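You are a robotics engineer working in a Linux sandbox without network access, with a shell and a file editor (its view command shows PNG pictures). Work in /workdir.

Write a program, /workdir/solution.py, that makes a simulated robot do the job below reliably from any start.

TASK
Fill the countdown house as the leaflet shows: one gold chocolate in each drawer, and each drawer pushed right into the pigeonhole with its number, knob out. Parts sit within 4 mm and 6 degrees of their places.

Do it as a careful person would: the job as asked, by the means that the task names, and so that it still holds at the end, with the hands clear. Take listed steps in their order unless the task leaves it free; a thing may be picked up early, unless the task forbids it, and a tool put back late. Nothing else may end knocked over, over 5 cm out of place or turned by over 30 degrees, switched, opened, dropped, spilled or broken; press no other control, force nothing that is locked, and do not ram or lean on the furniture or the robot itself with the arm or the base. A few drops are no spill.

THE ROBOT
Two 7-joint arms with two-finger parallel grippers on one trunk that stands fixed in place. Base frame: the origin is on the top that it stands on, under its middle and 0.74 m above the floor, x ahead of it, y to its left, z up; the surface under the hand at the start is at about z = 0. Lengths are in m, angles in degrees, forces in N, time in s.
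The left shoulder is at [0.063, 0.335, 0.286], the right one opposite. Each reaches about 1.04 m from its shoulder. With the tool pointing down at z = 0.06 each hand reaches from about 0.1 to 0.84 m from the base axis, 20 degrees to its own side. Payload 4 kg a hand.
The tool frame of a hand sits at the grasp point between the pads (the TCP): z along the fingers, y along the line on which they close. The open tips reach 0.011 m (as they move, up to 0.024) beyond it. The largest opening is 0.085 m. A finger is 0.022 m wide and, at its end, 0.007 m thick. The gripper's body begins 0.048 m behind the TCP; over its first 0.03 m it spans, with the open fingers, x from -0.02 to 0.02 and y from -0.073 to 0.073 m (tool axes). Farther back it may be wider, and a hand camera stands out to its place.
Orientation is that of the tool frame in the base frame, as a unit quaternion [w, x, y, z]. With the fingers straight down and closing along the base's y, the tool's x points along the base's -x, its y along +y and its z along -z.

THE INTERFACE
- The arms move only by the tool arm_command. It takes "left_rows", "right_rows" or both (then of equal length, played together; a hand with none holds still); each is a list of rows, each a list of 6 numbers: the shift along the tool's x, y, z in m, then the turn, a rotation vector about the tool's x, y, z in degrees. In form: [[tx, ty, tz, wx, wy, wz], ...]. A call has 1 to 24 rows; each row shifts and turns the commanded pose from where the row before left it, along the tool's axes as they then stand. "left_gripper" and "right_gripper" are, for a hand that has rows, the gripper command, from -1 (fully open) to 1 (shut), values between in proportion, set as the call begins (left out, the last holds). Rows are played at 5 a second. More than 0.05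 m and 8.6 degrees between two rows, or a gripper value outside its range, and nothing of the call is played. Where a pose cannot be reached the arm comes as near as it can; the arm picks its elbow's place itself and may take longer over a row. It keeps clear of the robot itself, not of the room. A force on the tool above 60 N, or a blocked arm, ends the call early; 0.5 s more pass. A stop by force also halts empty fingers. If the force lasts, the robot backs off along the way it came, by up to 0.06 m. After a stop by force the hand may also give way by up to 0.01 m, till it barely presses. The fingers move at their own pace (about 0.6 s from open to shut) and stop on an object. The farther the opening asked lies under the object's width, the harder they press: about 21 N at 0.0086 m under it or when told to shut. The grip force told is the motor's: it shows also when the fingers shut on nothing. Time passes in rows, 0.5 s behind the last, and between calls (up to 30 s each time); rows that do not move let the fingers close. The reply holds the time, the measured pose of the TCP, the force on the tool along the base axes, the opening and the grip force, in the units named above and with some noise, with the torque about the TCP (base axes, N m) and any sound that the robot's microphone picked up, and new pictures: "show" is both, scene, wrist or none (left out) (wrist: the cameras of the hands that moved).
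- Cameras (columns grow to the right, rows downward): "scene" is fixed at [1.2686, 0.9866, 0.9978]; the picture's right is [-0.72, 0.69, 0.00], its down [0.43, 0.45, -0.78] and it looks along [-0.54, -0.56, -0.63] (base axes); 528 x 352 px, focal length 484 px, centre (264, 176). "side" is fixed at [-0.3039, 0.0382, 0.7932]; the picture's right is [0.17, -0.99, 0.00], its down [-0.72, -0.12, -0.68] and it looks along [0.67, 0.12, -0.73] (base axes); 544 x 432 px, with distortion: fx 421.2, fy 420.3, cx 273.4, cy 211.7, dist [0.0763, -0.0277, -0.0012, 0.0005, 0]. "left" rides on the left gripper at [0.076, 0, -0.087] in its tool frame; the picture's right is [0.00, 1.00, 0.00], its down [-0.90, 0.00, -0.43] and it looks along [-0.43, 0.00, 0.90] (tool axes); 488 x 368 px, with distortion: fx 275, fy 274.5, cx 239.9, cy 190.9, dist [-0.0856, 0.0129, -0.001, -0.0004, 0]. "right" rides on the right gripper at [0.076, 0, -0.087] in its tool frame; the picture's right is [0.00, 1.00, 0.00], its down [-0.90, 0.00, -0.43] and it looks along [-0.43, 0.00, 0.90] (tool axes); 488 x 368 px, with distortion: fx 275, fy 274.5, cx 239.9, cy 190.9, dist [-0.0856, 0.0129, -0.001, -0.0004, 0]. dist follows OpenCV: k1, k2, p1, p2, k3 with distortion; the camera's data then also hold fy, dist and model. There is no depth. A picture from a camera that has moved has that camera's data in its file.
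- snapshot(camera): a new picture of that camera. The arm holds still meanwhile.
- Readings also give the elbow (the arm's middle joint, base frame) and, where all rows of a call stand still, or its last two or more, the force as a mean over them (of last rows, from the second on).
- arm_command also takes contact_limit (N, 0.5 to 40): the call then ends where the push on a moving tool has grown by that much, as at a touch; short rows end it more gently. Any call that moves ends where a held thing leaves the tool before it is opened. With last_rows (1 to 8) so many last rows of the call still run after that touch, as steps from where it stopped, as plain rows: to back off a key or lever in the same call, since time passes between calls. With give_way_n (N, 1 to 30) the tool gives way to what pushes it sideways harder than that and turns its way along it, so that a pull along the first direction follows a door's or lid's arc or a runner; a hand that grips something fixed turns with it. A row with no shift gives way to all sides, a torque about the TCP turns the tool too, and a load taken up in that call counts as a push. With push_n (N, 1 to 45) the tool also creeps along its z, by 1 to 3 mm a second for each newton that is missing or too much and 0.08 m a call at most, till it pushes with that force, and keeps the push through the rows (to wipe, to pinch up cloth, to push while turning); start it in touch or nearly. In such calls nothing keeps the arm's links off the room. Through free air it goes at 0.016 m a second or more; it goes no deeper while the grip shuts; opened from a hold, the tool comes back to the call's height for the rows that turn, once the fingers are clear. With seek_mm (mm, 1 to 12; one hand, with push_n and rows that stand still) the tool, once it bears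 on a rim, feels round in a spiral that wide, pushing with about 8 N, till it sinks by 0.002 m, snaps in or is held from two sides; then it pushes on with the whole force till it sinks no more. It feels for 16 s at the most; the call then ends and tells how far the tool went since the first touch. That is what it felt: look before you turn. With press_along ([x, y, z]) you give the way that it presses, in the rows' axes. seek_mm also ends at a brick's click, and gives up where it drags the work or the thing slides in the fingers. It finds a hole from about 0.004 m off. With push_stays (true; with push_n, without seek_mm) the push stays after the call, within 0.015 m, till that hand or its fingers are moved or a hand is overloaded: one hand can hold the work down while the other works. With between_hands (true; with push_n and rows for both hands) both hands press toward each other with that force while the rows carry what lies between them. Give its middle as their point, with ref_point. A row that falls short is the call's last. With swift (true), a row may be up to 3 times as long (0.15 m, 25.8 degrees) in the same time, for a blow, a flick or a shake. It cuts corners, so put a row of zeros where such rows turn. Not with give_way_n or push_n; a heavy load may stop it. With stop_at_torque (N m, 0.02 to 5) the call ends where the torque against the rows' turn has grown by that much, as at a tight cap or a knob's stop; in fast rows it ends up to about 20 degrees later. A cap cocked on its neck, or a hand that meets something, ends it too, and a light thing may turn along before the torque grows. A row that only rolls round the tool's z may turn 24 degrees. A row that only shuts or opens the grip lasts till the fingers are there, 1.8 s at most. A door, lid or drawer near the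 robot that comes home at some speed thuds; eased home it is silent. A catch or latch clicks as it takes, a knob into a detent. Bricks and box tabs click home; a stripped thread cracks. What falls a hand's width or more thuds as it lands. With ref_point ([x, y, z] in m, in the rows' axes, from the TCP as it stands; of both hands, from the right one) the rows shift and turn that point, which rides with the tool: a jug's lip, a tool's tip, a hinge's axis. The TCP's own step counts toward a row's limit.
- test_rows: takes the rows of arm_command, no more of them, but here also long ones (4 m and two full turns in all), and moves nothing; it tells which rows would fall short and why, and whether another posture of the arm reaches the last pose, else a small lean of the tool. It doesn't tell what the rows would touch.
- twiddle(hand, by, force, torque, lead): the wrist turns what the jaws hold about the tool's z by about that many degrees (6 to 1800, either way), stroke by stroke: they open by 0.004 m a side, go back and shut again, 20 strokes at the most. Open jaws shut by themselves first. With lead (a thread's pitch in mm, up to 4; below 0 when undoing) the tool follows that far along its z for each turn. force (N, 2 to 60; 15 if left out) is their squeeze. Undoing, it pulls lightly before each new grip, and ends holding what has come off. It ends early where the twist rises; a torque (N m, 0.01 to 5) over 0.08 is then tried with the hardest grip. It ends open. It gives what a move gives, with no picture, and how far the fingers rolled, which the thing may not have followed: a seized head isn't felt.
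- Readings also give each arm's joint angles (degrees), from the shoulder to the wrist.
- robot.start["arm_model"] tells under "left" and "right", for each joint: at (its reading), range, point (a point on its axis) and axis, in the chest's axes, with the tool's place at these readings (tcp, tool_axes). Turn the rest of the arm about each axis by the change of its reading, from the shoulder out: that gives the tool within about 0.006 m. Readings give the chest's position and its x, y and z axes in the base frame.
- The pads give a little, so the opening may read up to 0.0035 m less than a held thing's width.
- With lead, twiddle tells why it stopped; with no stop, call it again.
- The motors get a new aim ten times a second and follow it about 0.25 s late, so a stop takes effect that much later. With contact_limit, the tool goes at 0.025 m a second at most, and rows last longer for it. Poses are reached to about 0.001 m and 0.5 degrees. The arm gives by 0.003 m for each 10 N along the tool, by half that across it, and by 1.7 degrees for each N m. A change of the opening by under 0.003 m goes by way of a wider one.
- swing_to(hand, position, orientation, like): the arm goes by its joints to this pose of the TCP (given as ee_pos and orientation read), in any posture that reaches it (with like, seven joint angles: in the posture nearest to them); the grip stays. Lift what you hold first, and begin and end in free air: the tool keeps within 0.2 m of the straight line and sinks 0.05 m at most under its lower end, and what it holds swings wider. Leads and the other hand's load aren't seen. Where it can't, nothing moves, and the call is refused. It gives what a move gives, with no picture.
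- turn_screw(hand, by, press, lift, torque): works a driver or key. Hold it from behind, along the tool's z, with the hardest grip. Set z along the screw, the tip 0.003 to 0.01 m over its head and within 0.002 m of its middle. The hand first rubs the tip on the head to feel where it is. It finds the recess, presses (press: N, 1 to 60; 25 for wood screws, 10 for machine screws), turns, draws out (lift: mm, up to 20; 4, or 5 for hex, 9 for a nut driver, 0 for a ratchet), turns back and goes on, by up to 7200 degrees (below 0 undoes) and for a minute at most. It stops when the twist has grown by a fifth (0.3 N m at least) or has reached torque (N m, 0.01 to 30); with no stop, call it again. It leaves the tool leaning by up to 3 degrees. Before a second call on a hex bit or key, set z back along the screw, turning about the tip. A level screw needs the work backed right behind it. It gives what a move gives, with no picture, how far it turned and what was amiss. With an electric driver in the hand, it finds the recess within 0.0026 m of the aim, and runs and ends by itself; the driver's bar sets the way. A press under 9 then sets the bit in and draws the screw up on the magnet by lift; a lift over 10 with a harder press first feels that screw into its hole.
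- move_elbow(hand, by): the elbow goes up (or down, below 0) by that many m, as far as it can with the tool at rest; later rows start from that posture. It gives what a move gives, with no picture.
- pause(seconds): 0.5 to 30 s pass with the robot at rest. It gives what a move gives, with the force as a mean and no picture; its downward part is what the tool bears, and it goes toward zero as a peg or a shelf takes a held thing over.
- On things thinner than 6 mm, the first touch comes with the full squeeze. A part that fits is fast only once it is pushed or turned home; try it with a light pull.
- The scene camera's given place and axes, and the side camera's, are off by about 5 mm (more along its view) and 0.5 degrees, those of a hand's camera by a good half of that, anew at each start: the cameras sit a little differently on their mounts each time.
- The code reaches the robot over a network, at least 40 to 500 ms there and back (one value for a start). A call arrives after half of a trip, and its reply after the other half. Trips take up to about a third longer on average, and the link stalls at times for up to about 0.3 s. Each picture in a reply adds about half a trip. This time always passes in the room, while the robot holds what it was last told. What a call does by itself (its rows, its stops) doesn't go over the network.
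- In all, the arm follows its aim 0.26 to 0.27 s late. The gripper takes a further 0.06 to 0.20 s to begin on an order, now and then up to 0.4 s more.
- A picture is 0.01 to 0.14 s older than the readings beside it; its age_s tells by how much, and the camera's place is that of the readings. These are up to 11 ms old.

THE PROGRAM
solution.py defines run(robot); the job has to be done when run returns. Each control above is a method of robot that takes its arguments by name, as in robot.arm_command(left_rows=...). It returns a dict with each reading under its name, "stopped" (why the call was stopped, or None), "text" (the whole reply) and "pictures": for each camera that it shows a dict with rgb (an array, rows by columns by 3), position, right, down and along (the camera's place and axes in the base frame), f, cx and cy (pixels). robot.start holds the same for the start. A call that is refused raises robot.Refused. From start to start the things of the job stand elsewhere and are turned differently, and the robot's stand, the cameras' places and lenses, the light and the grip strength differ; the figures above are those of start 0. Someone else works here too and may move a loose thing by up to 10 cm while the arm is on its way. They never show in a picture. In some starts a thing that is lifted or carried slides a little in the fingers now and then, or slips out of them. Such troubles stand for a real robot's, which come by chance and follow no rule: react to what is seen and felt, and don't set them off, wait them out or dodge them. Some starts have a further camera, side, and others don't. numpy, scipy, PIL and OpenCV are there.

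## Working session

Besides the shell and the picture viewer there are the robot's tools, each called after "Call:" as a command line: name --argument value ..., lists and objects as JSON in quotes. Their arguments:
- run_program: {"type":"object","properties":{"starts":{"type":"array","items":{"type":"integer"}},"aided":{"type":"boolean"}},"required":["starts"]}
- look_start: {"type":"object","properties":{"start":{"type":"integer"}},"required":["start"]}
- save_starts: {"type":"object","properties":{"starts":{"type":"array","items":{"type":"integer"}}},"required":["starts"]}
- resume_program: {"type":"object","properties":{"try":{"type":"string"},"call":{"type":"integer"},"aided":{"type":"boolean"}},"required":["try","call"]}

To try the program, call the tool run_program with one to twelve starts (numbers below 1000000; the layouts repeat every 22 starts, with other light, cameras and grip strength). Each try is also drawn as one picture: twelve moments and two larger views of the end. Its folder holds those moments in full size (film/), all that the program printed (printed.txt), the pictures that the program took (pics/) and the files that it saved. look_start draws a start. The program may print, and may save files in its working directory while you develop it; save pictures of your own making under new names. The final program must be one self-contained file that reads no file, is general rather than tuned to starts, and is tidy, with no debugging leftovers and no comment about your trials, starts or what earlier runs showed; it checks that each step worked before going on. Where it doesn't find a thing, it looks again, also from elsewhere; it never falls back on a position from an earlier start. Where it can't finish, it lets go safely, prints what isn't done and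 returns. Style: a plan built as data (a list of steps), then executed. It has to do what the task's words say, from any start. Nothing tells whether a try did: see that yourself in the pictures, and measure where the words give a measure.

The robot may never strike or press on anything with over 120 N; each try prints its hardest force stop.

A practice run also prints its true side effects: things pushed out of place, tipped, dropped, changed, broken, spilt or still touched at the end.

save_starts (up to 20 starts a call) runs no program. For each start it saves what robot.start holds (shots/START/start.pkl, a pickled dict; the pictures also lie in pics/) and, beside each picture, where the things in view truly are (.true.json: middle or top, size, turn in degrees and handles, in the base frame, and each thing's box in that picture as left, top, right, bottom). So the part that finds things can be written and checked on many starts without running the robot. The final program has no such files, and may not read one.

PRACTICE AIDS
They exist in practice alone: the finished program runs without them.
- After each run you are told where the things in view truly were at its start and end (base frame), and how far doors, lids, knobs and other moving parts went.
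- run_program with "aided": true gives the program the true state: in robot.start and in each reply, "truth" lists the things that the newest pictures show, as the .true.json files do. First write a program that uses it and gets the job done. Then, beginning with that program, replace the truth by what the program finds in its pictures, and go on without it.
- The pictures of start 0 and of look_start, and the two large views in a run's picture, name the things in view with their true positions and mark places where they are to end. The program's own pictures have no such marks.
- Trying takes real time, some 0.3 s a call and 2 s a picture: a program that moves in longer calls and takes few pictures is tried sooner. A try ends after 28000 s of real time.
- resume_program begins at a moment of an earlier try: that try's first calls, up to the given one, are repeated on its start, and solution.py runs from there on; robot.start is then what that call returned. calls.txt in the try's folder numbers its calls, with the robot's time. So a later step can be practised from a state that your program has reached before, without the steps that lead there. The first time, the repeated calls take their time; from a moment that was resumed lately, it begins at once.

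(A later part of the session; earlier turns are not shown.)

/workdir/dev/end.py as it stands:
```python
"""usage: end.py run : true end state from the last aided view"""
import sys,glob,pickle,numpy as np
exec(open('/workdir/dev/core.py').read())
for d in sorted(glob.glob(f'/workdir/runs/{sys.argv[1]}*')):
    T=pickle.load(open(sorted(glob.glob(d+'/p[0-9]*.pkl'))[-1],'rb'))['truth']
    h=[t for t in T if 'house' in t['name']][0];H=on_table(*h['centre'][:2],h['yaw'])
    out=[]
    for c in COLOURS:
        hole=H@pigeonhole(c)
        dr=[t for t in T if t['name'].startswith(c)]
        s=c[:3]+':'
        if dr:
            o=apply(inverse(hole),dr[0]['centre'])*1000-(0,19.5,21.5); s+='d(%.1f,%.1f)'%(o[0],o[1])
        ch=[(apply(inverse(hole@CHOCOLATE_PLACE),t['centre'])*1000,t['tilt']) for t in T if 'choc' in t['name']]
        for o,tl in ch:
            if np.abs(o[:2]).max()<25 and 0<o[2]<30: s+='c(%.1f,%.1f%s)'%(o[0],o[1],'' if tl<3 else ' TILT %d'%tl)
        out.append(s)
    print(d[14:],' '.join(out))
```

Call:
run_program --starts '[311,315,316,319,322,323,324,325,326,327,328,329]' --aided true

```text
start 311: the program ran to its end; ended at 1817 s after 719 calls; force stops 0; side effects: none; picture: runs/031_start311/film.png
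truly, at the start (base frame, m): countdown house middle [0.247, -0.14, 0.109], turned 149.0 degrees; red little drawer middle [0.541, -0.333, 0.021], turned 136.0 degrees; gold chocolate middle [0.347, 0.071, 0.015], turned 137.0 degrees; orange little drawer middle [0.62, -0.117, 0.021], turned 125.0 degrees; gold chocolate middle [0.307, 0.108, 0.015], turned 177.0 degrees; yellow little drawer middle [0.421, -0.064, 0.021], turned 150.0 degrees; gold chocolate middle [0.268, 0.145, 0.015], turned -143.0 degrees; green little drawer middle [0.724, -0.421, 0.021], turned 125.0 degrees; gold chocolate middle [0.229, 0.181, 0.015], turned -103.0 degrees; teal little drawer middle [0.511, 0.001, 0.021], turned 141.0 degrees; gold chocolate middle [0.309, 0.03, 0.015], turned -63.0 degrees; blue little drawer middle [0.539, -0.079, 0.021], turned 125.0 degrees; gold chocolate middle [0.269, 0.067, 0.015], turned -23.0 degrees; purple little drawer middle [0.669, -0.194, 0.021], turned 113.0 degrees; gold chocolate middle [0.23, 0.104, 0.015], turned 17.0 degrees; pink little drawer middle [0.645, -0.351, 0.021], turned 147.0 degrees
truly, at the end (base frame, m): countdown house middle [0.247, -0.14, 0.109], turned 149.0 degrees; red little drawer middle [0.336, -0.159, 0.107], turned 149.0 degrees; gold chocolate middle [0.233, -0.105, 0.101], turned 140.0 degrees; orange little drawer middle [0.288, -0.129, 0.107], turned 148.0 degrees; gold chocolate middle [0.332, -0.167, 0.051], turned -149.0 degrees; yellow little drawer middle [0.238, -0.098, 0.107], turned 149.0 degrees; gold chocolate middle [0.234, -0.107, 0.051], turned -147.0 degrees; green little drawer middle [0.188, -0.068, 0.107], turned 149.0 degrees; gold chocolate middle [0.183, -0.076, 0.101], turned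 -95.0 degrees; teal little drawer middle [0.337, -0.159, 0.057], turned 149.0 degrees; gold chocolate middle [0.332, -0.168, 0.101], turned -60.0 degrees; blue little drawer middle [0.288, -0.129, 0.057], turned 148.0 degrees; gold chocolate middle [0.184, -0.077, 0.051], turned -58.0 degrees; purple little drawer middle [0.239, -0.099, 0.057], turned 149.0 degrees; gold chocolate middle [0.284, -0.138, 0.051], turned -20.0 degrees; pink little drawer middle [0.189, -0.068, 0.057], turned 149.0 degrees
Setback in the step to put a chocolate into the red drawer: stopped in row 1 (right hand): the held thing left the tool
Setback in the step to slide the orange drawer into its pigeonhole: the chocolate has slid in the orange drawer
Setback in the step to have the orange drawer at hand: the orange drawer's contents aren't as they were
Setback in the step to slide the yellow drawer into its pigeonhole: stopped in row 8 (left hand): the held thing left the tool
Setback in the step to slide the yellow drawer into its pigeonhole: stopped in row 12 (right hand): the held thing left the tool
Setback in the step to have the chocolate upright in the middle of the yellow drawer: no hand can reach into the yellow drawer
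Setback in the step to have the pink drawer at hand: stopped in row 19 (right hand): the held thing left the tool

start 315: the program ran to its end; ended at 1131 s after 436 calls; force stops 0; side effects: none; picture: runs/031_start315/film.png
truly, at the start (base frame, m): countdown house middle [0.258, -0.152, 0.109], turned 121.0 degrees; red little drawer middle [0.43, -0.283, 0.021], turned 154.0 degrees; gold chocolate middle [0.308, 0.148, 0.015], turned 138.0 degrees; orange little drawer middle [0.62, -0.142, 0.021], turned 117.0 degrees; gold chocolate middle [0.268, 0.184, 0.015], turned 178.0 degrees; yellow little drawer middle [0.44, -0.124, 0.021], turned 131.0 degrees; gold chocolate middle [0.228, 0.22, 0.015], turned -142.0 degrees; green little drawer middle [0.732, -0.403, 0.021], turned 113.0 degrees; gold chocolate middle [0.187, 0.256, 0.015], turned -102.0 degrees; teal little drawer middle [0.525, -0.029, 0.021], turned 139.0 degrees; gold chocolate middle [0.271, 0.107, 0.015], turned -62.0 degrees; blue little drawer middle [0.555, -0.262, 0.021], turned 126.0 degrees; gold chocolate middle [0.231, 0.143, 0.015], turned -22.0 degrees; purple little drawer middle [0.718, -0.233, 0.021], turned 132.0 degrees; gold chocolate middle [0.191, 0.179, 0.015], turned 18.0 degrees; pink little drawer middle [0.607, -0.359, 0.021], turned 125.0 degrees
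truly, at the end (base frame, m): countdown house middle [0.258, -0.152, 0.109], turned 121.0 degrees; red little drawer middle [0.33, -0.211, 0.107], turned 121.0 degrees; gold chocolate middle [0.291, -0.166, 0.101], turned 131.0 degrees; orange little drawer middle [0.299, -0.161, 0.107], turned 121.0 degrees; gold chocolate middle [0.231, -0.067, 0.101], turned -180.0 degrees; yellow little drawer middle [0.269, -0.111, 0.107], turned 121.0 degrees; gold chocolate middle [0.291, -0.165, 0.051], turned -140.0 degrees; green little drawer middle [0.239, -0.062, 0.107], turned 121.0 degrees; gold chocolate middle [0.23, -0.065, 0.051], turned -104.0 degrees; teal little drawer middle [0.329, -0.21, 0.057], turned 121.0 degrees; gold chocolate middle [0.321, -0.217, 0.101], turned -92.0 degrees; blue little drawer middle [0.299, -0.16, 0.057], turned 121.0 degrees; gold chocolate middle [0.261, -0.116, 0.101], turned -31.0 degrees; purple little drawer middle [0.269, -0.11, 0.057], turned 121.0 degrees; gold chocolate middle [0.321, -0.213, 0.051], turned 90.0 degrees; pink little drawer middle [0.239, -0.061, 0.057], turned 122.0 degrees

start 316: the program ran to its end; ended at 1432 s after 497 calls; force stops 0; side effects: none; picture: runs/031_start316/film.png
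truly, at the start (base frame, m): countdown house middle [0.25, -0.147, 0.109], turned 144.0 degrees; red little drawer middle [0.596, -0.301, 0.021], turned 169.0 degrees; gold chocolate middle [0.301, 0.081, 0.015], turned 124.0 degrees; orange little drawer middle [0.636, -0.14, 0.021], turned 141.0 degrees; gold chocolate middle [0.271, 0.126, 0.015], turned 164.0 degrees; yellow little drawer middle [0.479, -0.04, 0.021], turned 124.0 degrees; gold chocolate middle [0.241, 0.171, 0.015], turned -156.0 degrees; green little drawer middle [0.728, -0.261, 0.021], turned 130.0 degrees; gold chocolate middle [0.211, 0.216, 0.015], turned -116.0 degrees; teal little drawer middle [0.412, -0.115, 0.021], turned 143.0 degrees; gold chocolate middle [0.254, 0.05, 0.015], turned -76.0 degrees; blue little drawer middle [0.484, -0.227, 0.021], turned 130.0 degrees; gold chocolate middle [0.225, 0.095, 0.015], turned -36.0 degrees; purple little drawer middle [0.672, -0.207, 0.021], turned 137.0 degrees; gold chocolate middle [0.195, 0.14, 0.015], turned 4.0 degrees; pink little drawer middle [0.685, -0.411, 0.021], turned 103.0 degrees
truly, at the end (base frame, m): countdown house middle [0.249, -0.147, 0.109], turned 144.0 degrees; red little drawer middle [0.338, -0.172, 0.107], turned 144.0 degrees; gold chocolate middle [0.331, -0.178, 0.101], turned 157.0 degrees; orange little drawer middle [0.291, -0.138, 0.107], turned 144.0 degrees; yellow little drawer middle [0.246, -0.104, 0.107], turned 144.0 degrees; gold chocolate middle [0.331, -0.179, 0.051], turned -153.0 degrees; green little drawer middle [0.198, -0.071, 0.107], turned 144.0 degrees; gold chocolate middle [0.239, -0.111, 0.051], turned -116.0 degrees; teal little drawer middle [0.338, -0.172, 0.057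], turned 144.0 degrees; blue little drawer middle [0.292, -0.139, 0.057], turned 144.0 degrees; purple little drawer middle [0.244, -0.104, 0.057], turned 144.0 degrees; gold chocolate middle [0.286, -0.144, 0.051], turned -36.0 degrees; pink little drawer middle [0.198, -0.071, 0.057], turned 144.0 degrees; gold chocolate middle [0.191, -0.076, 0.051], turned 45.0 degrees; countdown leaflet middle [0.474, -0.487, 0.133], turned 127.0 degrees

start 319: the program ran to its end; ended at 1266 s after 525 calls; force stops 0; side effects: none; picture: runs/031_start319/film.png
truly, at the start (base frame, m): countdown house middle [0.235, -0.214, 0.109], turned 109.0 degrees; red little drawer middle [0.369, -0.525, 0.021], turned 90.0 degrees; gold chocolate middle [0.458, -0.1, 0.015], turned 94.0 degrees; orange little drawer middle [0.55, -0.441, 0.021], turned 95.0 degrees; gold chocolate middle [0.454, -0.046, 0.015], turned 134.0 degrees; yellow little drawer middle [0.423, -0.333, 0.021], turned 108.0 degrees; gold chocolate middle [0.451, 0.008, 0.015], turned 174.0 degrees; green little drawer middle [0.531, -0.625, 0.021], turned 107.0 degrees; gold chocolate middle [0.447, 0.062, 0.015], turned -146.0 degrees; teal little drawer middle [0.533, -0.338, 0.021], turned 74.0 degrees; gold chocolate middle [0.402, -0.104, 0.015], turned -106.0 degrees; blue little drawer middle [0.373, -0.42, 0.021], turned 99.0 degrees; gold chocolate middle [0.398, -0.05, 0.015], turned -66.0 degrees; purple little drawer middle [0.512, -0.542, 0.021], turned 80.0 degrees; gold chocolate middle [0.395, 0.004, 0.015], turned -26.0 degrees; pink little drawer middle [0.375, -0.609, 0.021], turned 125.0 degrees
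truly, at the end (base frame, m): countdown house middle [0.235, -0.214, 0.109], turned 109.0 degrees; red little drawer middle [0.292, -0.286, 0.107], turned 109.0 degrees; gold chocolate middle [0.284, -0.288, 0.101], turned 96.0 degrees; orange little drawer middle [0.273, -0.231, 0.107], turned 109.0 degrees; gold chocolate middle [0.227, -0.125, 0.101], turned 136.0 degrees; yellow little drawer middle [0.255, -0.177, 0.107], turned 109.0 degrees; gold chocolate middle [0.283, -0.288, 0.051], turned 172.0 degrees; green little drawer middle [0.236, -0.122, 0.107], turned 109.0 degrees; gold chocolate middle [0.227, -0.123, 0.051], turned -147.0 degrees; teal little drawer middle [0.292, -0.286, 0.057], turned 109.0 degrees; gold chocolate middle [0.265, -0.232, 0.101], turned -114.0 degrees; blue little drawer middle [0.273, -0.231, 0.057], turned 109.0 degrees; gold chocolate middle [0.247, -0.181, 0.101], turned -29.0 degrees; purple little drawer middle [0.255, -0.176, 0.057], turned 109.0 degrees; gold chocolate middle [0.264, -0.234, 0.051], turned -27.0 degrees; pink little drawer middle [0.236, -0.121, 0.057], turned 109.0 degrees
Setback in the step to slide the blue drawer into its pigeonhole: there is no room to set blue down

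start 322: the program ran to its end; ended at 1306 s after 472 calls; force stops 0; side effects: none; picture: runs/031_start322/film.png
truly, at the start (base frame, m): countdown house middle [0.251, -0.123, 0.109], turned 124.0 degrees; red little drawer middle [0.599, -0.31, 0.021], turned 138.0 degrees; gold chocolate middle [0.284, 0.137, 0.015], turned 138.0 degrees; orange little drawer middle [0.614, -0.159, 0.021], turned 148.0 degrees; gold chocolate middle [0.244, 0.174, 0.015], turned 178.0 degrees; yellow little drawer middle [0.469, -0.042, 0.021], turned 165.0 degrees; gold chocolate middle [0.204, 0.21, 0.015], turned -142.0 degrees; green little drawer middle [0.742, -0.261, 0.021], turned 140.0 degrees; gold chocolate middle [0.164, 0.246, 0.015], turned -102.0 degrees; teal little drawer middle [0.585, -0.077, 0.021], turned 134.0 degrees; gold chocolate middle [0.247, 0.096, 0.015], turned -62.0 degrees; blue little drawer middle [0.475, -0.283, 0.021], turned 154.0 degrees; gold chocolate middle [0.207, 0.132, 0.015], turned -22.0 degrees; purple little drawer middle [0.664, -0.232, 0.021], turned 133.0 degrees; gold chocolate middle [0.167, 0.168, 0.015], turned 18.0 degrees; pink little drawer middle [0.688, -0.37, 0.021], turned 169.0 degrees
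truly, at the end (base frame, m): countdown house middle [0.251, -0.123, 0.109], turned 124.0 degrees; red little drawer middle [0.325, -0.178, 0.107], turned 124.0 degrees; gold chocolate middle [0.284, -0.133, 0.101], turned 135.0 degrees; orange little drawer middle [0.293, -0.13, 0.107], turned 123.0 degrees; gold chocolate middle [0.22, -0.038, 0.101], turned 179.0 degrees; yellow little drawer middle [0.261, -0.082, 0.107], turned 124.0 degrees; gold chocolate middle [0.285, -0.135, 0.051], turned -104.0 degrees; green little drawer middle [0.228, -0.033, 0.107], turned 124.0 degrees; gold chocolate middle [0.256, -0.087, 0.051], turned -102.0 degrees; teal little drawer middle [0.325, -0.179, 0.057], turned 124.0 degrees; gold chocolate middle [0.316, -0.182, 0.101], turned -64.0 degrees; blue little drawer middle [0.293, -0.13, 0.057], turned 124.0 degrees; gold chocolate middle [0.253, -0.087, 0.101], turned 12.0 degrees; purple little drawer middle [0.263, -0.081, 0.057], turned 124.0 degrees; gold chocolate middle [0.318, -0.185, 0.051], turned 19.0 degrees; pink little drawer middle [0.228, -0.034, 0.057], turned 124.0 degrees

start 323: the program ran to its end; ended at 1694 s after 604 calls; force stops 0; side effects: none; picture: runs/031_start323/film.png
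truly, at the start (base frame, m): countdown house middle [0.212, -0.129, 0.109], turned 152.0 degrees; red little drawer middle [0.591, -0.312, 0.021], turned 127.0 degrees; gold chocolate middle [0.321, 0.062, 0.015], turned 127.0 degrees; orange little drawer middle [0.63, -0.142, 0.021], turned 123.0 degrees; gold chocolate middle [0.289, 0.105, 0.015], turned 167.0 degrees; yellow little drawer middle [0.459, -0.164, 0.021], turned 111.0 degrees; gold chocolate middle [0.257, 0.148, 0.015], turned -153.0 degrees; green little drawer middle [0.717, -0.409, 0.021], turned 123.0 degrees; gold chocolate middle [0.224, 0.192, 0.015], turned -113.0 degrees; teal little drawer middle [0.489, -0.005, 0.021], turned 109.0 degrees; gold chocolate middle [0.276, 0.028, 0.015], turned -73.0 degrees; blue little drawer middle [0.496, -0.262, 0.021], turned 111.0 degrees; gold chocolate middle [0.244, 0.072, 0.015], turned -33.0 degrees; purple little drawer middle [0.679, -0.232, 0.021], turned 150.0 degrees; gold chocolate middle [0.212, 0.115, 0.015], turned 7.0 degrees; pink little drawer middle [0.65, -0.361, 0.021], turned 139.0 degrees
truly, at the end (base frame, m): countdown house middle [0.212, -0.129, 0.109], turned 152.0 degrees; red little drawer middle [0.304, -0.142, 0.107], turned 152.0 degrees; gold chocolate middle [0.298, -0.149, 0.101], turned 126.0 degrees; orange little drawer middle [0.253, -0.115, 0.107], turned 152.0 degrees; gold chocolate middle [0.197, -0.095, 0.101], turned 179.0 degrees; yellow little drawer middle [0.201, -0.088, 0.107], turned 152.0 degrees; gold chocolate middle [0.145, -0.069, 0.101], turned 138.0 degrees; green little drawer middle [0.15, -0.062, 0.107], turned 152.0 degrees; gold chocolate middle [0.247, -0.122, 0.051], turned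 -110.0 degrees; teal little drawer middle [0.303, -0.142, 0.057], turned 152.0 degrees; gold chocolate middle [0.248, -0.124, 0.101], turned -72.0 degrees; blue little drawer middle [0.252, -0.115, 0.057], turned 152.0 degrees; gold chocolate middle [0.145, -0.069, 0.051], turned -36.0 degrees; purple little drawer middle [0.2, -0.088, 0.057], turned 152.0 degrees; gold chocolate middle [0.301, -0.151, 0.051], turned -30.0 degrees; pink little drawer middle [0.15, -0.062, 0.057], turned 152.0 degrees

start 324: the program ran to its end; ended at 1367 s after 557 calls; force stops 0; side effects: none; picture: runs/031_start324/film.png
truly, at the start (base frame, m): countdown house middle [0.363, 0.083, 0.109], turned -173.0 degrees; red little drawer middle [0.731, 0.127, 0.021], turned 164.0 degrees; gold chocolate middle [0.132, 0.195, 0.015], turned 176.0 degrees; orange little drawer middle [0.624, 0.322, 0.021], turned 179.0 degrees; gold chocolate middle [0.078, 0.199, 0.015], turned -144.0 degrees; yellow little drawer middle [0.446, 0.306, 0.021], turned -156.0 degrees; gold chocolate middle [0.024, 0.204, 0.015], turned -104.0 degrees; green little drawer middle [0.825, 0.354, 0.021], turned 161.0 degrees; gold chocolate middle [-0.029, 0.208, 0.015], turned -64.0 degrees; teal little drawer middle [0.549, 0.238, 0.021], turned 170.0 degrees; gold chocolate middle [0.128, 0.14, 0.015], turned -24.0 degrees; blue little drawer middle [0.639, 0.15, 0.021], turned -170.0 degrees; gold chocolate middle [0.074, 0.144, 0.015], turned 16.0 degrees; purple little drawer middle [0.753, 0.237, 0.021], turned -179.0 degrees; gold chocolate middle [0.02, 0.148, 0.015], turned 56.0 degrees; pink little drawer middle [0.848, 0.199, 0.021], turned -155.0 degrees
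truly, at the end (base frame, m): countdown house middle [0.363, 0.082, 0.109], turned -173.0 degrees; red little drawer middle [0.446, 0.124, 0.107], turned -173.0 degrees; gold chocolate middle [0.447, 0.115, 0.101], turned 178.0 degrees; orange little drawer middle [0.389, 0.117, 0.107], turned -173.0 degrees; gold chocolate middle [0.333, 0.099, 0.101], turned -164.0 degrees; yellow little drawer middle [0.331, 0.11, 0.107], turned -173.0 degrees; gold chocolate middle [0.273, 0.093, 0.101], turned -107.0 degrees; green little drawer middle [0.273, 0.103, 0.107], turned -173.0 degrees; gold chocolate middle [0.389, 0.107, 0.051], turned -65.0 degrees; teal little drawer middle [0.447, 0.124, 0.057], turned -173.0 degrees; gold chocolate middle [0.388, 0.107, 0.101], turned -33.0 degrees; blue little drawer middle [0.388, 0.117, 0.057], turned -173.0 degrees; gold chocolate middle [0.274, 0.092, 0.051], turned 85.0 degrees; purple little drawer middle [0.33, 0.109, 0.057], turned -173.0 degrees; gold chocolate middle [0.331, 0.098, 0.051], turned 90.0 degrees; pink little drawer middle [0.274, 0.103, 0.057], turned -173.0 degrees
Setback in the step to put a chocolate into the orange drawer: the grip on chocolate 6 failed

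start 325: the program ran to its end; ended at 1396 s after 564 calls; force stops 0; side effects: none; picture: runs/031_start325/film.png
truly, at the start (base frame, m): countdown house middle [0.265, -0.183, 0.109], turned 139.0 degrees; red little drawer middle [0.596, -0.303, 0.021], turned 147.0 degrees; gold chocolate middle [0.289, 0.103, 0.015], turned 126.0 degrees; orange little drawer middle [0.632, -0.137, 0.021], turned 140.0 degrees; gold chocolate middle [0.257, 0.146, 0.015], turned 166.0 degrees; yellow little drawer middle [0.4, -0.124, 0.021], turned 142.0 degrees; gold chocolate middle [0.225, 0.19, 0.015], turned -154.0 degrees; green little drawer middle [0.736, -0.27, 0.021], turned 157.0 degrees; gold chocolate middle [0.193, 0.234, 0.015], turned -114.0 degrees; teal little drawer middle [0.483, -0.006, 0.021], turned 115.0 degrees; gold chocolate middle [0.244, 0.07, 0.015], turned -74.0 degrees; blue little drawer middle [0.533, -0.23, 0.021], turned 103.0 degrees; gold chocolate middle [0.212, 0.113, 0.015], turned -34.0 degrees; purple little drawer middle [0.679, -0.201, 0.021], turned 125.0 degrees; gold chocolate middle [0.18, 0.157, 0.015], turned 6.0 degrees; pink little drawer middle [0.651, -0.447, 0.021], turned 156.0 degrees
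truly, at the end (base frame, m): countdown house middle [0.265, -0.183, 0.109], turned 139.0 degrees; red little drawer middle [0.352, -0.217, 0.107], turned 139.0 degrees; gold chocolate middle [0.345, -0.223, 0.051], turned 93.0 degrees; orange little drawer middle [0.307, -0.178, 0.107], turned 139.0 degrees; gold chocolate middle [0.344, -0.223, 0.101], turned -160.0 degrees; yellow little drawer middle [0.263, -0.14, 0.107], turned 139.0 degrees; gold chocolate middle [0.258, -0.146, 0.101], turned -155.0 degrees; green little drawer middle [0.22, -0.102, 0.107], turned 139.0 degrees; gold chocolate middle [0.257, -0.148, 0.051], turned -120.0 degrees; teal little drawer middle [0.351, -0.216, 0.057], turned 139.0 degrees; gold chocolate middle [0.301, -0.184, 0.051], turned -74.0 degrees; blue little drawer middle [0.307, -0.179, 0.057], turned 139.0 degrees; gold chocolate middle [0.3, -0.185, 0.101], turned -32.0 degrees; purple little drawer middle [0.263, -0.14, 0.057], turned 138.0 degrees; gold chocolate middle [0.213, -0.109, 0.101], turned 6.0 degrees; pink little drawer middle [0.22, -0.103, 0.057], turned 139.0 degrees
Setback in the step to put a chocolate into the red drawer: chocolate 11 has been lost from sight
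Setback in the step to slide the yellow drawer into its pigeonhole: stopped in row 9 (left hand): the held thing left the tool
Setback in the step to slide the teal drawer into its pigeonhole: teal has slid in the fingers

start 326: the program ran to its end; ended at 1351 s after 455 calls; force stops 0; side effects: none; picture: runs/031_start326/film.png
truly, at the start (base frame, m): countdown house middle [0.268, -0.166, 0.109], turned 133.0 degrees; red little drawer middle [0.582, -0.303, 0.021], turned 127.0 degrees; gold chocolate middle [0.335, 0.052, 0.015], turned 141.0 degrees; orange little drawer middle [0.592, -0.15, 0.021], turned 114.0 degrees; gold chocolate middle [0.293, 0.086, 0.015], turned -179.0 degrees; yellow little drawer middle [0.423, -0.107, 0.021], turned 130.0 degrees; gold chocolate middle [0.251, 0.119, 0.015], turned -139.0 degrees; green little drawer middle [0.768, -0.285, 0.021], turned 93.0 degrees; gold chocolate middle [0.209, 0.153, 0.015], turned -99.0 degrees; teal little drawer middle [0.507, -0.043, 0.021], turned 121.0 degrees; gold chocolate middle [0.3, 0.008, 0.015], turned -59.0 degrees; blue little drawer middle [0.494, -0.248, 0.021], turned 116.0 degrees; gold chocolate middle [0.258, 0.042, 0.015], turned -19.0 degrees; purple little drawer middle [0.708, -0.207, 0.021], turned 116.0 degrees; gold chocolate middle [0.216, 0.076, 0.015], turned 21.0 degrees; pink little drawer middle [0.619, -0.385, 0.021], turned 133.0 degrees
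truly, at the end (base frame, m): countdown house middle [0.268, -0.166, 0.109], turned 133.0 degrees; red little drawer middle [0.35, -0.209, 0.107], turned 133.0 degrees; gold chocolate middle [0.344, -0.216, 0.101], turned 141.0 degrees; orange little drawer middle [0.311, -0.166, 0.107], turned 133.0 degrees; gold chocolate middle [0.226, -0.087, 0.101], turned 144.0 degrees; yellow little drawer middle [0.272, -0.124, 0.107], turned 133.0 degrees; gold chocolate middle [0.344, -0.216, 0.051], turned -175.0 degrees; green little drawer middle [0.232, -0.08, 0.107], turned 133.0 degrees; gold chocolate middle [0.266, -0.129, 0.051], turned -95.0 degrees; teal little drawer middle [0.35, -0.209, 0.057], turned 132.0 degrees; gold chocolate middle [0.304, -0.171, 0.101], turned -57.0 degrees; blue little drawer middle [0.311, -0.165, 0.057], turned 133.0 degrees; gold chocolate middle [0.265, -0.131, 0.101], turned -16.0 degrees; purple little drawer middle [0.271, -0.123, 0.057], turned 132.0 degrees; gold chocolate middle [0.304, -0.172, 0.051], turned -48.0 degrees; pink little drawer middle [0.232, -0.08, 0.057], turned 133.0 degrees

start 327: the program ran to its end; ended at 1091 s after 425 calls; force stops 0; side effects: none; picture: runs/031_start327/film.png
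truly, at the start (base frame, m): countdown house middle [0.229, -0.112, 0.109], turned 121.0 degrees; red little drawer middle [0.448, -0.302, 0.021], turned 145.0 degrees; gold chocolate middle [0.321, 0.171, 0.015], turned 147.0 degrees; orange little drawer middle [0.614, -0.126, 0.021], turned 118.0 degrees; gold chocolate middle [0.276, 0.201, 0.015], turned -173.0 degrees; yellow little drawer middle [0.406, -0.076, 0.021], turned 124.0 degrees; gold chocolate middle [0.231, 0.23, 0.015], turned -133.0 degrees; green little drawer middle [0.749, -0.289, 0.021], turned 125.0 degrees; gold chocolate middle [0.185, 0.259, 0.015], turned -93.0 degrees; teal little drawer middle [0.475, -0.118, 0.021], turned 146.0 degrees; gold chocolate middle [0.291, 0.124, 0.015], turned -53.0 degrees; blue little drawer middle [0.561, -0.305, 0.021], turned 133.0 degrees; gold chocolate middle [0.246, 0.154, 0.015], turned -13.0 degrees; purple little drawer middle [0.683, -0.221, 0.021], turned 114.0 degrees; gold chocolate middle [0.2, 0.183, 0.015], turned 27.0 degrees; pink little drawer middle [0.51, -0.396, 0.021], turned 122.0 degrees
truly, at the end (base frame, m): countdown house middle [0.229, -0.112, 0.109], turned 121.0 degrees; red little drawer middle [0.301, -0.171, 0.107], turned 121.0 degrees; gold chocolate middle [0.262, -0.124, 0.101], turned 150.0 degrees; orange little drawer middle [0.271, -0.121, 0.107], turned 121.0 degrees; gold chocolate middle [0.202, -0.025, 0.101], turned -174.0 degrees; yellow little drawer middle [0.241, -0.072, 0.107], turned 121.0 degrees; gold chocolate middle [0.263, -0.124, 0.051], turned -135.0 degrees; green little drawer middle [0.211, -0.021, 0.107], turned 121.0 degrees; gold chocolate middle [0.203, -0.027, 0.051],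 turned -92.0 degrees; teal little drawer middle [0.301, -0.17, 0.057], turned 121.0 degrees; gold chocolate middle [0.294, -0.175, 0.101], turned -76.0 degrees; blue little drawer middle [0.271, -0.121, 0.057], turned 121.0 degrees; gold chocolate middle [0.234, -0.075, 0.101], turned -15.0 degrees; purple little drawer middle [0.24, -0.07, 0.057], turned 121.0 degrees; gold chocolate middle [0.294, -0.176, 0.051], turned 3.0 degrees; pink little drawer middle [0.211, -0.022, 0.057], turned 121.0 degrees
Setback in the step to put a chocolate into the orange drawer: chocolate 1 has been lost from sight

start 328: the program ran to its end; ended at 1385 s after 502 calls; force stops 0; side effects: none; picture: runs/031_start328/film.png
truly, at the start (base frame, m): countdown house middle [0.254, -0.126, 0.109], turned 148.0 degrees; red little drawer middle [0.526, -0.374, 0.021], turned 166.0 degrees; gold chocolate middle [0.357, 0.098, 0.015], turned 140.0 degrees; orange little drawer middle [0.607, -0.127, 0.021], turned 139.0 degrees; gold chocolate middle [0.316, 0.133, 0.015], turned -180.0 degrees; yellow little drawer middle [0.436, -0.286, 0.021], turned 149.0 degrees; gold chocolate middle [0.274, 0.168, 0.015], turned -140.0 degrees; green little drawer middle [0.773, -0.284, 0.021], turned 120.0 degrees; gold chocolate middle [0.233, 0.202, 0.015], turned -100.0 degrees; teal little drawer middle [0.515, -0.054, 0.021], turned 162.0 degrees; gold chocolate middle [0.321, 0.055, 0.015], turned -60.0 degrees; blue little drawer middle [0.551, -0.205, 0.021], turned 138.0 degrees; gold chocolate middle [0.28, 0.09, 0.015], turned -20.0 degrees; purple little drawer middle [0.606, -0.284, 0.021], turned 146.0 degrees; gold chocolate middle [0.238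, 0.125, 0.015], turned 20.0 degrees; pink little drawer middle [0.682, -0.379, 0.021], turned 144.0 degrees
truly, at the end (base frame, m): countdown house middle [0.253, -0.126, 0.109], turned 148.0 degrees; red little drawer middle [0.344, -0.146, 0.107], turned 148.0 degrees; gold chocolate middle [0.338, -0.155, 0.101], turned 139.0 degrees; orange little drawer middle [0.295, -0.116, 0.107], turned 148.0 degrees; yellow little drawer middle [0.246, -0.085, 0.107], turned 148.0 degrees; gold chocolate middle [0.338, -0.154, 0.051], turned -148.0 degrees; green little drawer middle [0.195, -0.053, 0.107], turned 148.0 degrees; gold chocolate middle [0.192, -0.061, 0.051], turned -97.0 degrees; teal little drawer middle [0.344, -0.146, 0.057], turned 148.0 degrees; gold chocolate middle [0.291, -0.123, 0.101], turned -54.0 degrees; blue little drawer middle [0.294, -0.115, 0.057], turned 148.0 degrees; purple little drawer middle [0.245, -0.084, 0.057], turned 148.0 degrees; gold chocolate middle [0.289, -0.122, 0.051], turned 53.0 degrees; pink little drawer middle [0.196, -0.053, 0.057], turned 148.0 degrees; gold chocolate middle [0.239, -0.092, 0.051], turned 67.0 degrees
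Setback in the step to slide the purple drawer into its pigeonhole: the purple drawer catches in its pigeonhole

start 329: the program ran to its end; ended at 1182 s after 458 calls; force stops 0; side effects: none; picture: runs/031_start329/film.png
truly, at the start (base frame, m): countdown house middle [0.229, -0.151, 0.109], turned 142.0 degrees; red little drawer middle [0.549, -0.355, 0.021], turned 142.0 degrees; gold chocolate middle [0.334, 0.13, 0.015], turned 134.0 degrees; orange little drawer middle [0.618, -0.118, 0.021], turned 145.0 degrees; gold chocolate middle [0.297, 0.169, 0.015], turned 174.0 degrees; yellow little drawer middle [0.454, -0.13, 0.021], turned 147.0 degrees; gold chocolate middle [0.26, 0.209, 0.015], turned -146.0 degrees; green little drawer middle [0.77, -0.3, 0.021], turned 123.0 degrees; gold chocolate middle [0.223, 0.248, 0.015], turned -106.0 degrees; teal little drawer middle [0.52, -0.035, 0.021], turned 161.0 degrees; gold chocolate middle [0.293, 0.092, 0.015], turned -66.0 degrees; blue little drawer middle [0.497, -0.201, 0.021], turned 124.0 degrees; gold chocolate middle [0.256, 0.131, 0.015], turned -26.0 degrees; purple little drawer middle [0.604, -0.246, 0.021], turned 147.0 degrees; gold chocolate middle [0.219, 0.17, 0.015], turned 14.0 degrees; pink little drawer middle [0.611, -0.425, 0.021], turned 150.0 degrees
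truly, at the end (base frame, m): countdown house middle [0.229, -0.151, 0.109], turned 142.0 degrees; red little drawer middle [0.317, -0.18, 0.107], turned 142.0 degrees; gold chocolate middle [0.264, -0.151, 0.101], turned 134.0 degrees; orange little drawer middle [0.27, -0.144, 0.107], turned 142.0 degrees; gold chocolate middle [0.173, -0.079, 0.101], turned 170.0 degrees; yellow little drawer middle [0.225, -0.109, 0.107], turned 142.0 degrees; gold chocolate middle [0.265, -0.152, 0.051], turned 178.0 degrees; green little drawer middle [0.179, -0.073, 0.107], turned 142.0 degrees; gold chocolate middle [0.172, -0.079, 0.051], turned -106.0 degrees; teal little drawer middle [0.315, -0.179, 0.057], turned 142.0 degrees; gold chocolate middle [0.311, -0.187, 0.101], turned -65.0 degrees; blue little drawer middle [0.271, -0.144, 0.057], turned 142.0 degrees; gold chocolate middle [0.219, -0.116, 0.101], turned -64.0 degrees; purple little drawer middle [0.225, -0.109, 0.057], turned 142.0 degrees; gold chocolate middle [0.309, -0.186, 0.051], turned 46.0 degrees; pink little drawer middle [0.178, -0.073, 0.057], turned 142.0 degrees
```

```bash
cd /workdir; export OMP_NUM_THREADS=1; python dev/end.py 031; python dev/fin.py 031_start311 031_start316 031_start319 031_start323 031_start325 031_start327 031_start328
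```

```text
031_start311 red:d(0.9,1.4)c(-0.3,2.2) ora:d(-0.5,0.5) yel:d(0.3,-0.4)c(1.0,-0.8) gre:d(0.7,-0.3)c(0.8,0.1) tea:d(0.1,0.9)c(0.2,1.4) blu:d(-0.5,0.5)c(-1.7,1.2) pur:d(-1.0,-0.0)c(-0.9,0.4) pin:d(-0.2,-0.8)c(-0.6,0.4)
031_start315 red:d(-0.7,-0.3)c(-1.2,1.5) ora:d(0.2,0.5)c(0.0,0.9) yel:d(0.5,0.5)c(0.3,0.9) gre:d(-0.1,0.9)c(-0.2,1.4) tea:d(0.7,0.0)c(2.3,-0.6) blu:d(1.0,-0.0)c(0.9,0.4) pur:d(1.3,-0.1) pin:d(0.8,0.4)c(2.0,1.2)
031_start316 red:d(0.3,-1.1)c(2.4,-1.1) ora:d(0.3,-1.0)c(1.1,-0.8) yel:d(-1.3,-2.0)c(0.0,-2.6) gre:d(-1.1,-0.5)c(-0.3,-0.3) tea:d(0.3,-1.1)c(1.9,-0.3) blu:d(-1.1,-0.7)c(0.8,-2.2) pur:d(0.3,-0.8)c(0.3,-1.2) pin:d(-1.1,-0.5)
031_start319 red:d(0.4,0.5)c(1.1,-0.2) ora:d(0.6,0.6)c(2.2,-0.5) yel:d(-0.5,0.0)c(-1.7,-0.1) gre:d(-0.3,0.1)c(-0.2,0.6) tea:d(0.4,0.5)c(1.4,0.7) blu:d(0.6,0.6)c(0.6,1.1) pur:d(0.4,-0.3) pin:d(0.6,-0.2)c(1.6,-0.1)
031_start322 red:d(0.0,0.4)c(1.7,1.1) ora:d(-0.3,0.1)c(2.3,0.2) yel:d(-0.6,-0.2)c(-0.3,0.2) gre:d(0.5,-0.3)c(0.8,0.2) tea:d(-0.8,1.0)c(-1.9,1.1) blu:d(-0.3,0.1)c(0.0,0.5) pur:d(-0.9,-2.4)c(-2.0,-2.3) pin:d(-0.4,0.3)
031_start323 red:d(-0.3,-0.7)c(1.7,-0.7) ora:d(-0.6,-0.6)c(-0.4,0.7) yel:d(-0.0,-0.0)c(0.2,-1.0) gre:d(-0.8,0.9)c(0.3,0.5) tea:d(0.5,-0.2)c(-1.9,-0.4) blu:d(0.3,-0.1)c(1.4,-0.6) pur:d(0.8,0.4) pin:d(-0.8,0.9)c(0.3,0.5)
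031_start324 red:d(-0.5,-0.6)c(-0.4,-0.5) ora:d(-1.1,-0.6)c(1.1,0.2) yel:d(-0.7,-0.7)c(-1.3,1.5) gre:d(-0.2,-0.8)c(1.0,0.1) tea:d(-1.5,-0.4) blu:d(-0.1,-0.7)c(0.1,0.4) pur:d(0.5,0.2)c(0.8,2.2) pin:d(-1.2,-0.7)c(0.1,1.2)
031_start325 red:d(-1.0,-0.4)c(1.1,0.4) ora:d(0.6,-0.3)c(1.3,0.5) yel:d(0.7,-0.1)c(0.6,-1.3) gre:d(0.1,-0.6)c(0.8,0.3) tea:d(0.4,-0.5)c(0.4,-0.3) blu:d(-0.1,0.4)c(1.2,-0.9) pur:d(0.7,-0.1)c(-0.0,0.8) pin:d(-0.6,0.1)
031_start326 red:d(-0.4,0.4)c(-1.4,0.5) ora:d(-0.3,-0.4)c(0.8,-0.9) yel:d(-1.0,-0.6)c(-1.4,0.3) gre:d(0.4,-1.3)c(-0.6,-1.2) tea:d(-0.4,0.4)c(-1.4,0.5) blu:d(0.4,-1.1)c(0.1,-0.2) pur:d(0.4,-0.5)c(-0.6,-1.8) pin:d(0.4,-1.3)
031_start327 red:d(-0.7,-0.3)c(-0.5,-1.3) ora:d(-0.3,-0.4)c(1.7,-0.1) yel:d(-0.9,0.1)c(0.1,-1.3) gre:d(0.3,-0.4)c(1.5,0.3) tea:d(0.2,-0.8)c(-1.3,-0.8) blu:d(-0.3,-0.4)c(1.2,-1.0) pur:d(1.3,-0.1) pin:d(-0.6,0.1)c(-0.7,0.5)
031_start328 red:d(-0.8,-0.3)c(-0.5,1.6) ora:d(-1.3,0.3)c(-1.6,-0.7) yel:d(-1.3,-0.1)c(0.6,-0.8) gre:d(0.9,-0.2)c(1.1,-2.0) tea:d(-0.8,-0.3)c(0.1,0.7) blu:d(0.1,-0.1)c(0.6,-0.5) pur:d(0.0,-0.4) pin:d(0.0,-0.7)c(-0.8,-0.8)
031_start329 red:d(-0.2,-0.3)c(0.2,-0.1) ora:d(1.0,0.2)c(1.4,0.5) yel:d(0.0,0.4)c(0.4,0.6) gre:d(0.4,0.3)c(1.5,-0.3) tea:d(2.0,0.1)c(2.4,0.3) blu:d(0.2,-0.4)c(0.0,0.6) pur:d(0.0,0.4) pin:d(1.2,0.9)c(2.2,0.4)
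031_start311 
  @0s/v0: SURVEY 
  red@188s/v12: b F [L82 v14 stopped in row 1 (right hand): the held thing left the tool] b C p(0.8/12 ['0']) S P 
  orange@308s/v24: b b F C p(1.7/12 []) S [L257 v34 the chocolate has slid in the orange drawer] b [L274 v37 the orange drawer's contents aren't as they were] FIND E(L288 2 8.53 true ['0']) b b S 
  yellow@591s/v48: b F C p(0.9/12 ['0']) S [L408 v54 stopped in row 8 (left hand): the held thing left the tool] FIND E(L432 3 8.53 true ['0']) b C p(1.4/12 ['0']) S [L466 v63 stopped in row 12 (right hand): the held thing left the tool] FIND E(L489 3 0.0 true ['0']) b C p(1.7/12 ['0']) C p(2.2/15 ['0']) C p(2.1/16 ['0']) C [L549 v74 no hand can reach into the yellow drawer] b b C p(0.3/15 ['0']) S P 
  green@997s/v86: b b F C p(0.6/12 ['0']) S P 
  teal@1137s/v100: b b F C p(0.5/12 ['0']) S P 
  blue@1269s/v115: b b F C p(1.7/12 ['0']) S 
  purple@1404s/v127: b b F C p(0.9/12 ['0']) S 
  pink@1530s/v140: CHOC E(L1121 5 0.0 true ['0']) b [L1133 v144 stopped in row 19 (right hand): the held thing left the tool] FIND E(L1156 3 0.0 true ['0']) b b F C p(1.0/12 ['0']) S 
  @1795s/v161: INSPECT
031_start316 
  @0s/v0: SURVEY 
  red@208s/v12: b b F S P 
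  orange@374s/v24: b b F S 
  yellow@510s/v35: b b F S 
  green@652s/v45: b b F S 
  teal@782s/v55: b b F S P 
  blue@920s/v67: b b F C p(1.8/18 ['0']) C p(0.2/18 ['0']) C p(0.2/18 ['0']) S P 
  purple@1126s/v85: b b F S 
  pink@1267s/v96: b b F S 
  @1410s/v106: INSPECT
031_start319 
  @0s/v0: SURVEY 
  red@166s/v11: b b F S P 
  orange@304s/v24: b b F C p(-0.5/17 ['0']) S P 
  yellow@434s/v38: b b F S 
  green@552s/v50: b b b F S P 
  teal@711s/v65: b b F S P 
  blue@832s/v77: b b F S [L689 v86 there is no room to set blue down] b S P 
  purple@973s/v94: b b F S P 
  pink@1107s/v108: b b F S P 
  @1246s/v120: INSPECT
031_start323 
  @0s/v0: SURVEY 
  red@201s/v12: b b F S 
  orange@339s/v22: b b F S 
  yellow@473s/v32: b b F C p(0.1/14 ['0']) C p(0.0/16 ['0']) C p(-0.6/16 ['0']) b C p(-0.4/16 ['0']) C p(-0.0/16 ['0']) b C p(0.2/16 ['0']) C p(0.1/16 ['0']) b C p(0.3/16 ['0']) C p(-0.0/16 ['0']) b C p(-0.0/16 ['0']) C p(2.8/17 ['0']) S 
  green@824s/v65: b b F S P 
  teal@1001s/v79: b b F S 
  blue@1135s/v89: b b F S 
  purple@1264s/v99: b b F S 
  pink@1394s/v109: FIND E(L940 3 8.53 true ['0']) CHOC E(L957 4 0.0 true ['0']) b b F S P 
  @1661s/v130: INSPECT
031_start325 
  @0s/v0: SURVEY 
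  red@189s/v12: b b F [L88 v16 chocolate 11 has been lost from sight] b F S P 
  orange@353s/v27: b b F S P 
  yellow@486s/v40: b b F S [L353 v47 stopped in row 9 (left hand): the held thing left the tool] FIND E(L377 3 0.0 true ['0']) b C p(0.6/12 ['0']) S 
  green@695s/v59: b b F C p(0.4/12 ['0']) S 
  teal@834s/v71: b b F C p(0.8/12 ['0']) S [L627 v82 teal has slid in the fingers] b S 
  blue@995s/v88: b b F C p(0.8/12 ['0']) S 
  purple@1127s/v100: b b F C p(1.1/12 ['0']) S 
  pink@1259s/v112: b b F C p(0.7/12 []) S 
  @1377s/v124: INSPECT
031_start327 
  @0s/v0: SURVEY 
  red@175s/v12: b F S 
  orange@300s/v20: b b F [L164 v24 chocolate 1 has been lost from sight] b F S 
  yellow@431s/v32: b F S 
  green@514s/v39: b b F S 
  teal@637s/v49: b F S 
  blue@723s/v56: b b F S 
  purple@841s/v66: b b F S 
  pink@954s/v76: b b F S 
  @1071s/v88: INSPECT
031_start328 
  @0s/v0: SURVEY 
  red@199s/v12: b b F C p(0.7/15 ['0']) S 
  orange@354s/v24: b b F S 
  yellow@490s/v34: b b F S 
  green@624s/v44: b b F C p(-0.2/18 ['0']) S 
  teal@785s/v57: b F C p(-0.7/18 ['0']) S 
  blue@901s/v68: b b F S 
  purple@1038s/v78: b b F S [L757 v92 the purple drawer catches in its pigeonhole] b S 
  pink@1229s/v99: b b F S 
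  @1364s/v109: INSPECT
```

```bash
cd /workdir/runs/031_start323; n=$(grep -n "put a chocolate into the yellow" log.txt | head -1 | cut -d: -f1); awk -v n=$n 'NR>=n && NR<=n+290' log.txt | grep "^pinch\|^centred\|^filled\|STEP\|^release" | cut -c1-150;  awk -v n=$n 'NR>=n+28 && NR<=n+75' log.txt | cut -c1-170
```

```text
STEP put a chocolate into the yellow drawer
release [  -0.1   -1.8    7.3    0.2    0.  -152.6]
filled [-1.   8.5 -0. ]
STEP have the chocolate upright in the middle of the yellow drawer
pinch 0.10717111436880228 14.399999999999888 [-1.   8.5 -0. ] [(array([-0.8,  8.9, 15. ]), 0)]
centred 4.0 [-0.   8.5 -0. ] [(array([ 0.,  8., 15.]), 0)]
STEP have the chocolate upright in the middle of the yellow drawer
pinch 0.01200944889102884 16.399999999999892 [ 0.   8.5 -0. ] [(array([ 0.,  8., 15.]), 0)]
centred 4.0 [ 0.  9. -0.] [(array([-0.4,  8.9, 15. ]), 0)]
STEP have the chocolate upright in the middle of the yellow drawer
pinch -0.587990551108919 16.400000000000002 [ 0.  9. -0.] [(array([-0.4,  8.9, 15. ]), 0)]
centred 4.0 [ 0.  8. -0.] [(array([ 0.,  8., 15.]), 0)]
STEP have the yellow drawer at hand
STEP have the chocolate upright in the middle of the yellow drawer
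pinch -0.3879905511089757 16.399999999999892 [ 0.  8. -0.] [(array([ 0.,  8., 15.]), 0)]
centred 4.0 [ 0.  8. -0.] [(array([ 0.,  8., 15.]), 0)]
STEP have the chocolate upright in the middle of the yellow drawer
pinch -0.010104550949470437 16.400000000000002 [-0.  8. -0.] [(array([ 0.,  8., 15.]), 0)]
centred 4.0 [ 0.  7. -0.] [(array([-0.9,  7.5, 15. ]), 0)]
STEP have the yellow drawer at hand
STEP have the chocolate upright in the middle of the yellow drawer
pinch 0.18989544905052835 16.400000000000002 [ 0.  7. -0.] [(array([-0.9,  7.5, 15. ]), 0)]
centred 4.0 [ 0.  6. -0.] [(array([ 0.1,  5.8, 15. ]), 0)]
STEP have the chocolate upright in the middle of the yellow drawer
pinch 0.08989544905052549 16.400000000000002 [-0.  6. -0.] [(array([ 0.1,  5.8, 15. ]), 0)]
centred 4.0 [-0.   5.5 -0. ] [(array([ 0.8,  4.9, 15. ]), 0)]
STEP have the yellow drawer at hand
STEP have the chocolate upright in the middle of the yellow drawer
pinch 0.28989544905046877 16.399999999999892 [ 0.  5. -0.] [(array([ 0.8,  4.9, 15. ]), 0)]
centred 4.0 [ 0.   4.5 -0. ] [(array([-0.1,  4.4, 15. ]), 0)]
STEP have the chocolate upright in the middle of the yellow drawer
pinch -0.010104550949470437 16.400000000000002 [ 0.   4.5 -0. ] [(array([-0.1,  4.4, 15. ]), 0)]
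centred 4.0 [ 0.   3.5 -0. ] [(array([ 0.1,  3.5, 15. ]), 0)]
STEP have the yellow drawer at hand
STEP have the chocolate upright in the middle of the yellow drawer
pinch -0.010104550949470437 16.400000000000002 [-0.  4. -0.] [(array([ 0.1,  3.5, 15. ]), 0)]
centred 4.0 [ 0.  3. -0.] [(array([-0.5,  3.1, 15. ]), 0)]
STEP have the chocolate upright in the middle of the yellow drawer
pinch 2.81379780649791 17.19999999999995 [ 0.  3. -0.] [(array([-0.5,  3.1, 15. ]), 0)]
centred 3.000000000333329 [ 0. -1. -0.] [(array([ 0.4, -0.9, 15. ]), 0)]
STEP slide the yellow drawer into its pigeonhole
STEP have the green drawer at hand
STEP have the chocolate upright in the middle of the yellow drawer
    565.6s cpu 44 right 9 [406.9 -69.  340.1] [ 39.  17.   3.  81.  -0.  82. 116.]  open 22.7 0N [0.0, -0.2, -0.2]  
          err [ 1.7 -1.7 -0.1 -0.2 -0.3  0.4] 
    583.2s cpu 44 right 9 [383.1   5.2  85.8] [  51.   44.    6.   85.   -1.   64. -164.]  open 14.6 0N [0.1, 0.1, -0.1]  
          err [-0.7  2.7  0.6 -0.3 -0.1 -0. ] 
  view 40 right
    585.6s cpu 44 right 4 [361.  -46.2  87.7] [  50.   39.    7.   97.    0.   58. -163.]  open 14.6 0N [0.4, 0.4, 1.1]  
          err [ 0.4 -2.2 -1.   0.4 -0.  -0. ] 
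    587.0s cpu 44 right 3 [358.9 -45.9  69.5] [  50.   41.    7.   98.   -0.   56. -163.]  open 14.6 0N [0.1, 0.1, 0.1]  
          err [ 0.8 -0.2  0.3 -0.1  0.1 -0.1] 
    590.7s cpu 44 right 15 [360.  -43.2  44.7] [  53.   44.   10.   98.   -4.   53. -160.]  open 14.6 0N [-0.6, 0.6, 0.3] stopped in row 15 (right hand): the force on the
          err [-1.7  0.1 -1.6 -0.1  0.1 -0.1] 2
pinch 0.10717111436880228 14.399999999999888 [-1.   8.5 -0. ] [(array([-0.8,  8.9, 15. ]), 0)]
    592.1s cpu 44 right 3 [359.9 -43.1  44. ] [  53.   44.   10.   98.   -4.   52. -160.]  open 15.2 0N [-1.3, 0.9, 2.8]  
          err [-0.2  0.1  0.7 -0.  -0.2 -0. ] 
    594.3s cpu 44 right 7 [363.1 -35.1  42. ] [  53.   45.   10.   96.   -4.   53. -160.]  open 15.2 1N [-0.1, -0.1, 3.1]  
          err [ 0.4 -0.1  2.2 -0.   0.3 -0. ] 
    596.7s cpu 44 right 8 [385.4   3.1  84.1] [  54.   45.   11.   85.   -5.   64. -161.]  open 14.8 0N [0.7, -0.3, 0.4]  
          err [-0.4 -0.3  2.5 -0.1  0.1 -0. ] 
  view 41 right
centred 4.0 [-0.   8.5 -0. ] [(array([ 0.,  8., 15.]), 0)]
STEP have the chocolate upright in the middle of the yellow drawer
    599.4s cpu 45 right 3 [384.6   3.   86.5] [  55.   44.   12.   85.   -4.   64. -161.]  open 16.8 0N [-0.5, -0.4, 0.3]  
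          err [ 0.8 -0.2 -0.6  0.2 -0.1 -0. ] 
  view 42 right
    601.7s cpu 45 right 4 [359.1 -43.1  85.4] [  54.   39.   12.   97.   -4.   58. -160.]  open 16.8 0N [-0.2, 0.1, 0.2]  
          err [-1.5  0.4 -0.1 -0.1 -0.2 -0.1] 
    603.1s cpu 45 right 3 [357.4 -44.5  69.6] [  54.   41.   12.   98.   -4.   55. -159.]  open 16.8 0N [0.7, 1.0, -0.5]  
          err [ 0.8  1.2 -0.7 -0.1 -0.2 -0.1] 
    606.9s cpu 45 right 16 [359.7 -45.2  43.7] [  54.   44.   12.   98.   -5.   52. -159.]  open 16.8 0N [-0.8, 0.7, 0.7] stopped in row 15 (right hand): the force on the
          err [ 0.3 -1.1 -1.   0.2  0.3  0. ] 2
pinch 0.01200944889102884 16.399999999999892 [ 0.   8.5 -0. ] [(array([ 0.,  8., 15.]), 0)]
    608.2s cpu 45 right 3 [359.8 -44.9  43.2] [  54.   44.   12.   98.   -5.   52. -159.]  open 16.9 0N [-0.9, 2.0, 2.9]  
          err [-0.4  0.1  0.4 -0.  -0.2 -0.1] 
    610.8s cpu 45 right 9 [365.5 -35.1  42. ] [  54.   45.   12.   96.   -5.   54. -159.]  open 16.9 1N [0.1, -1.5, 3.6]  
          err [ 0.8 -0.4  1.4 -0.1  0.2  0.1] 
    613.2s cpu 45 right 8 [383.8   3.5  86.3] [  55.   45.   13.   85.   -5.   64. -161.]  open 17.2 0N [-0.1, -0.6, 0.4]  
          err [ 0.7  0.7 -0.5  0.1  0.1 -0. ] 
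  view 43 right
centred 4.0 [ 0.  9. -0.] [(array([-0.4,  8.9, 15. ]), 0)]
STEP have the chocolate upright in the middle of the yellow drawer
    615.4s cpu 46 right 3 [389.8   9.7  84.9] [  55.   45.   13.   84.   -6.   65. -160.]  open 17.2 0N [-0.2, -0.9, -0.3]  
          err [-0.6 -0.   0.7 -0.  -0.4 -0.2] 
  view 44 right
    617.7s cpu 46 right 4 [363.4 -40.   85.4] [  55.   40.   13.   96.   -5.   58. -159.]  open 17.2 0N [0.0, 0.0, 0.1]  
          err [0.8 0.1 0.5 0.  0.1 0.3] 
    619.1s cpu 46 right 3 [363.6 -39.4  69.1] [  55.   42.   13.   96.   -5.   56. -158.]  open 17.2 0N [-0.4, -0.6, 0.2]  
          err [ 0.4  0.2 -0.3  0.   0.1  0.3] 
```

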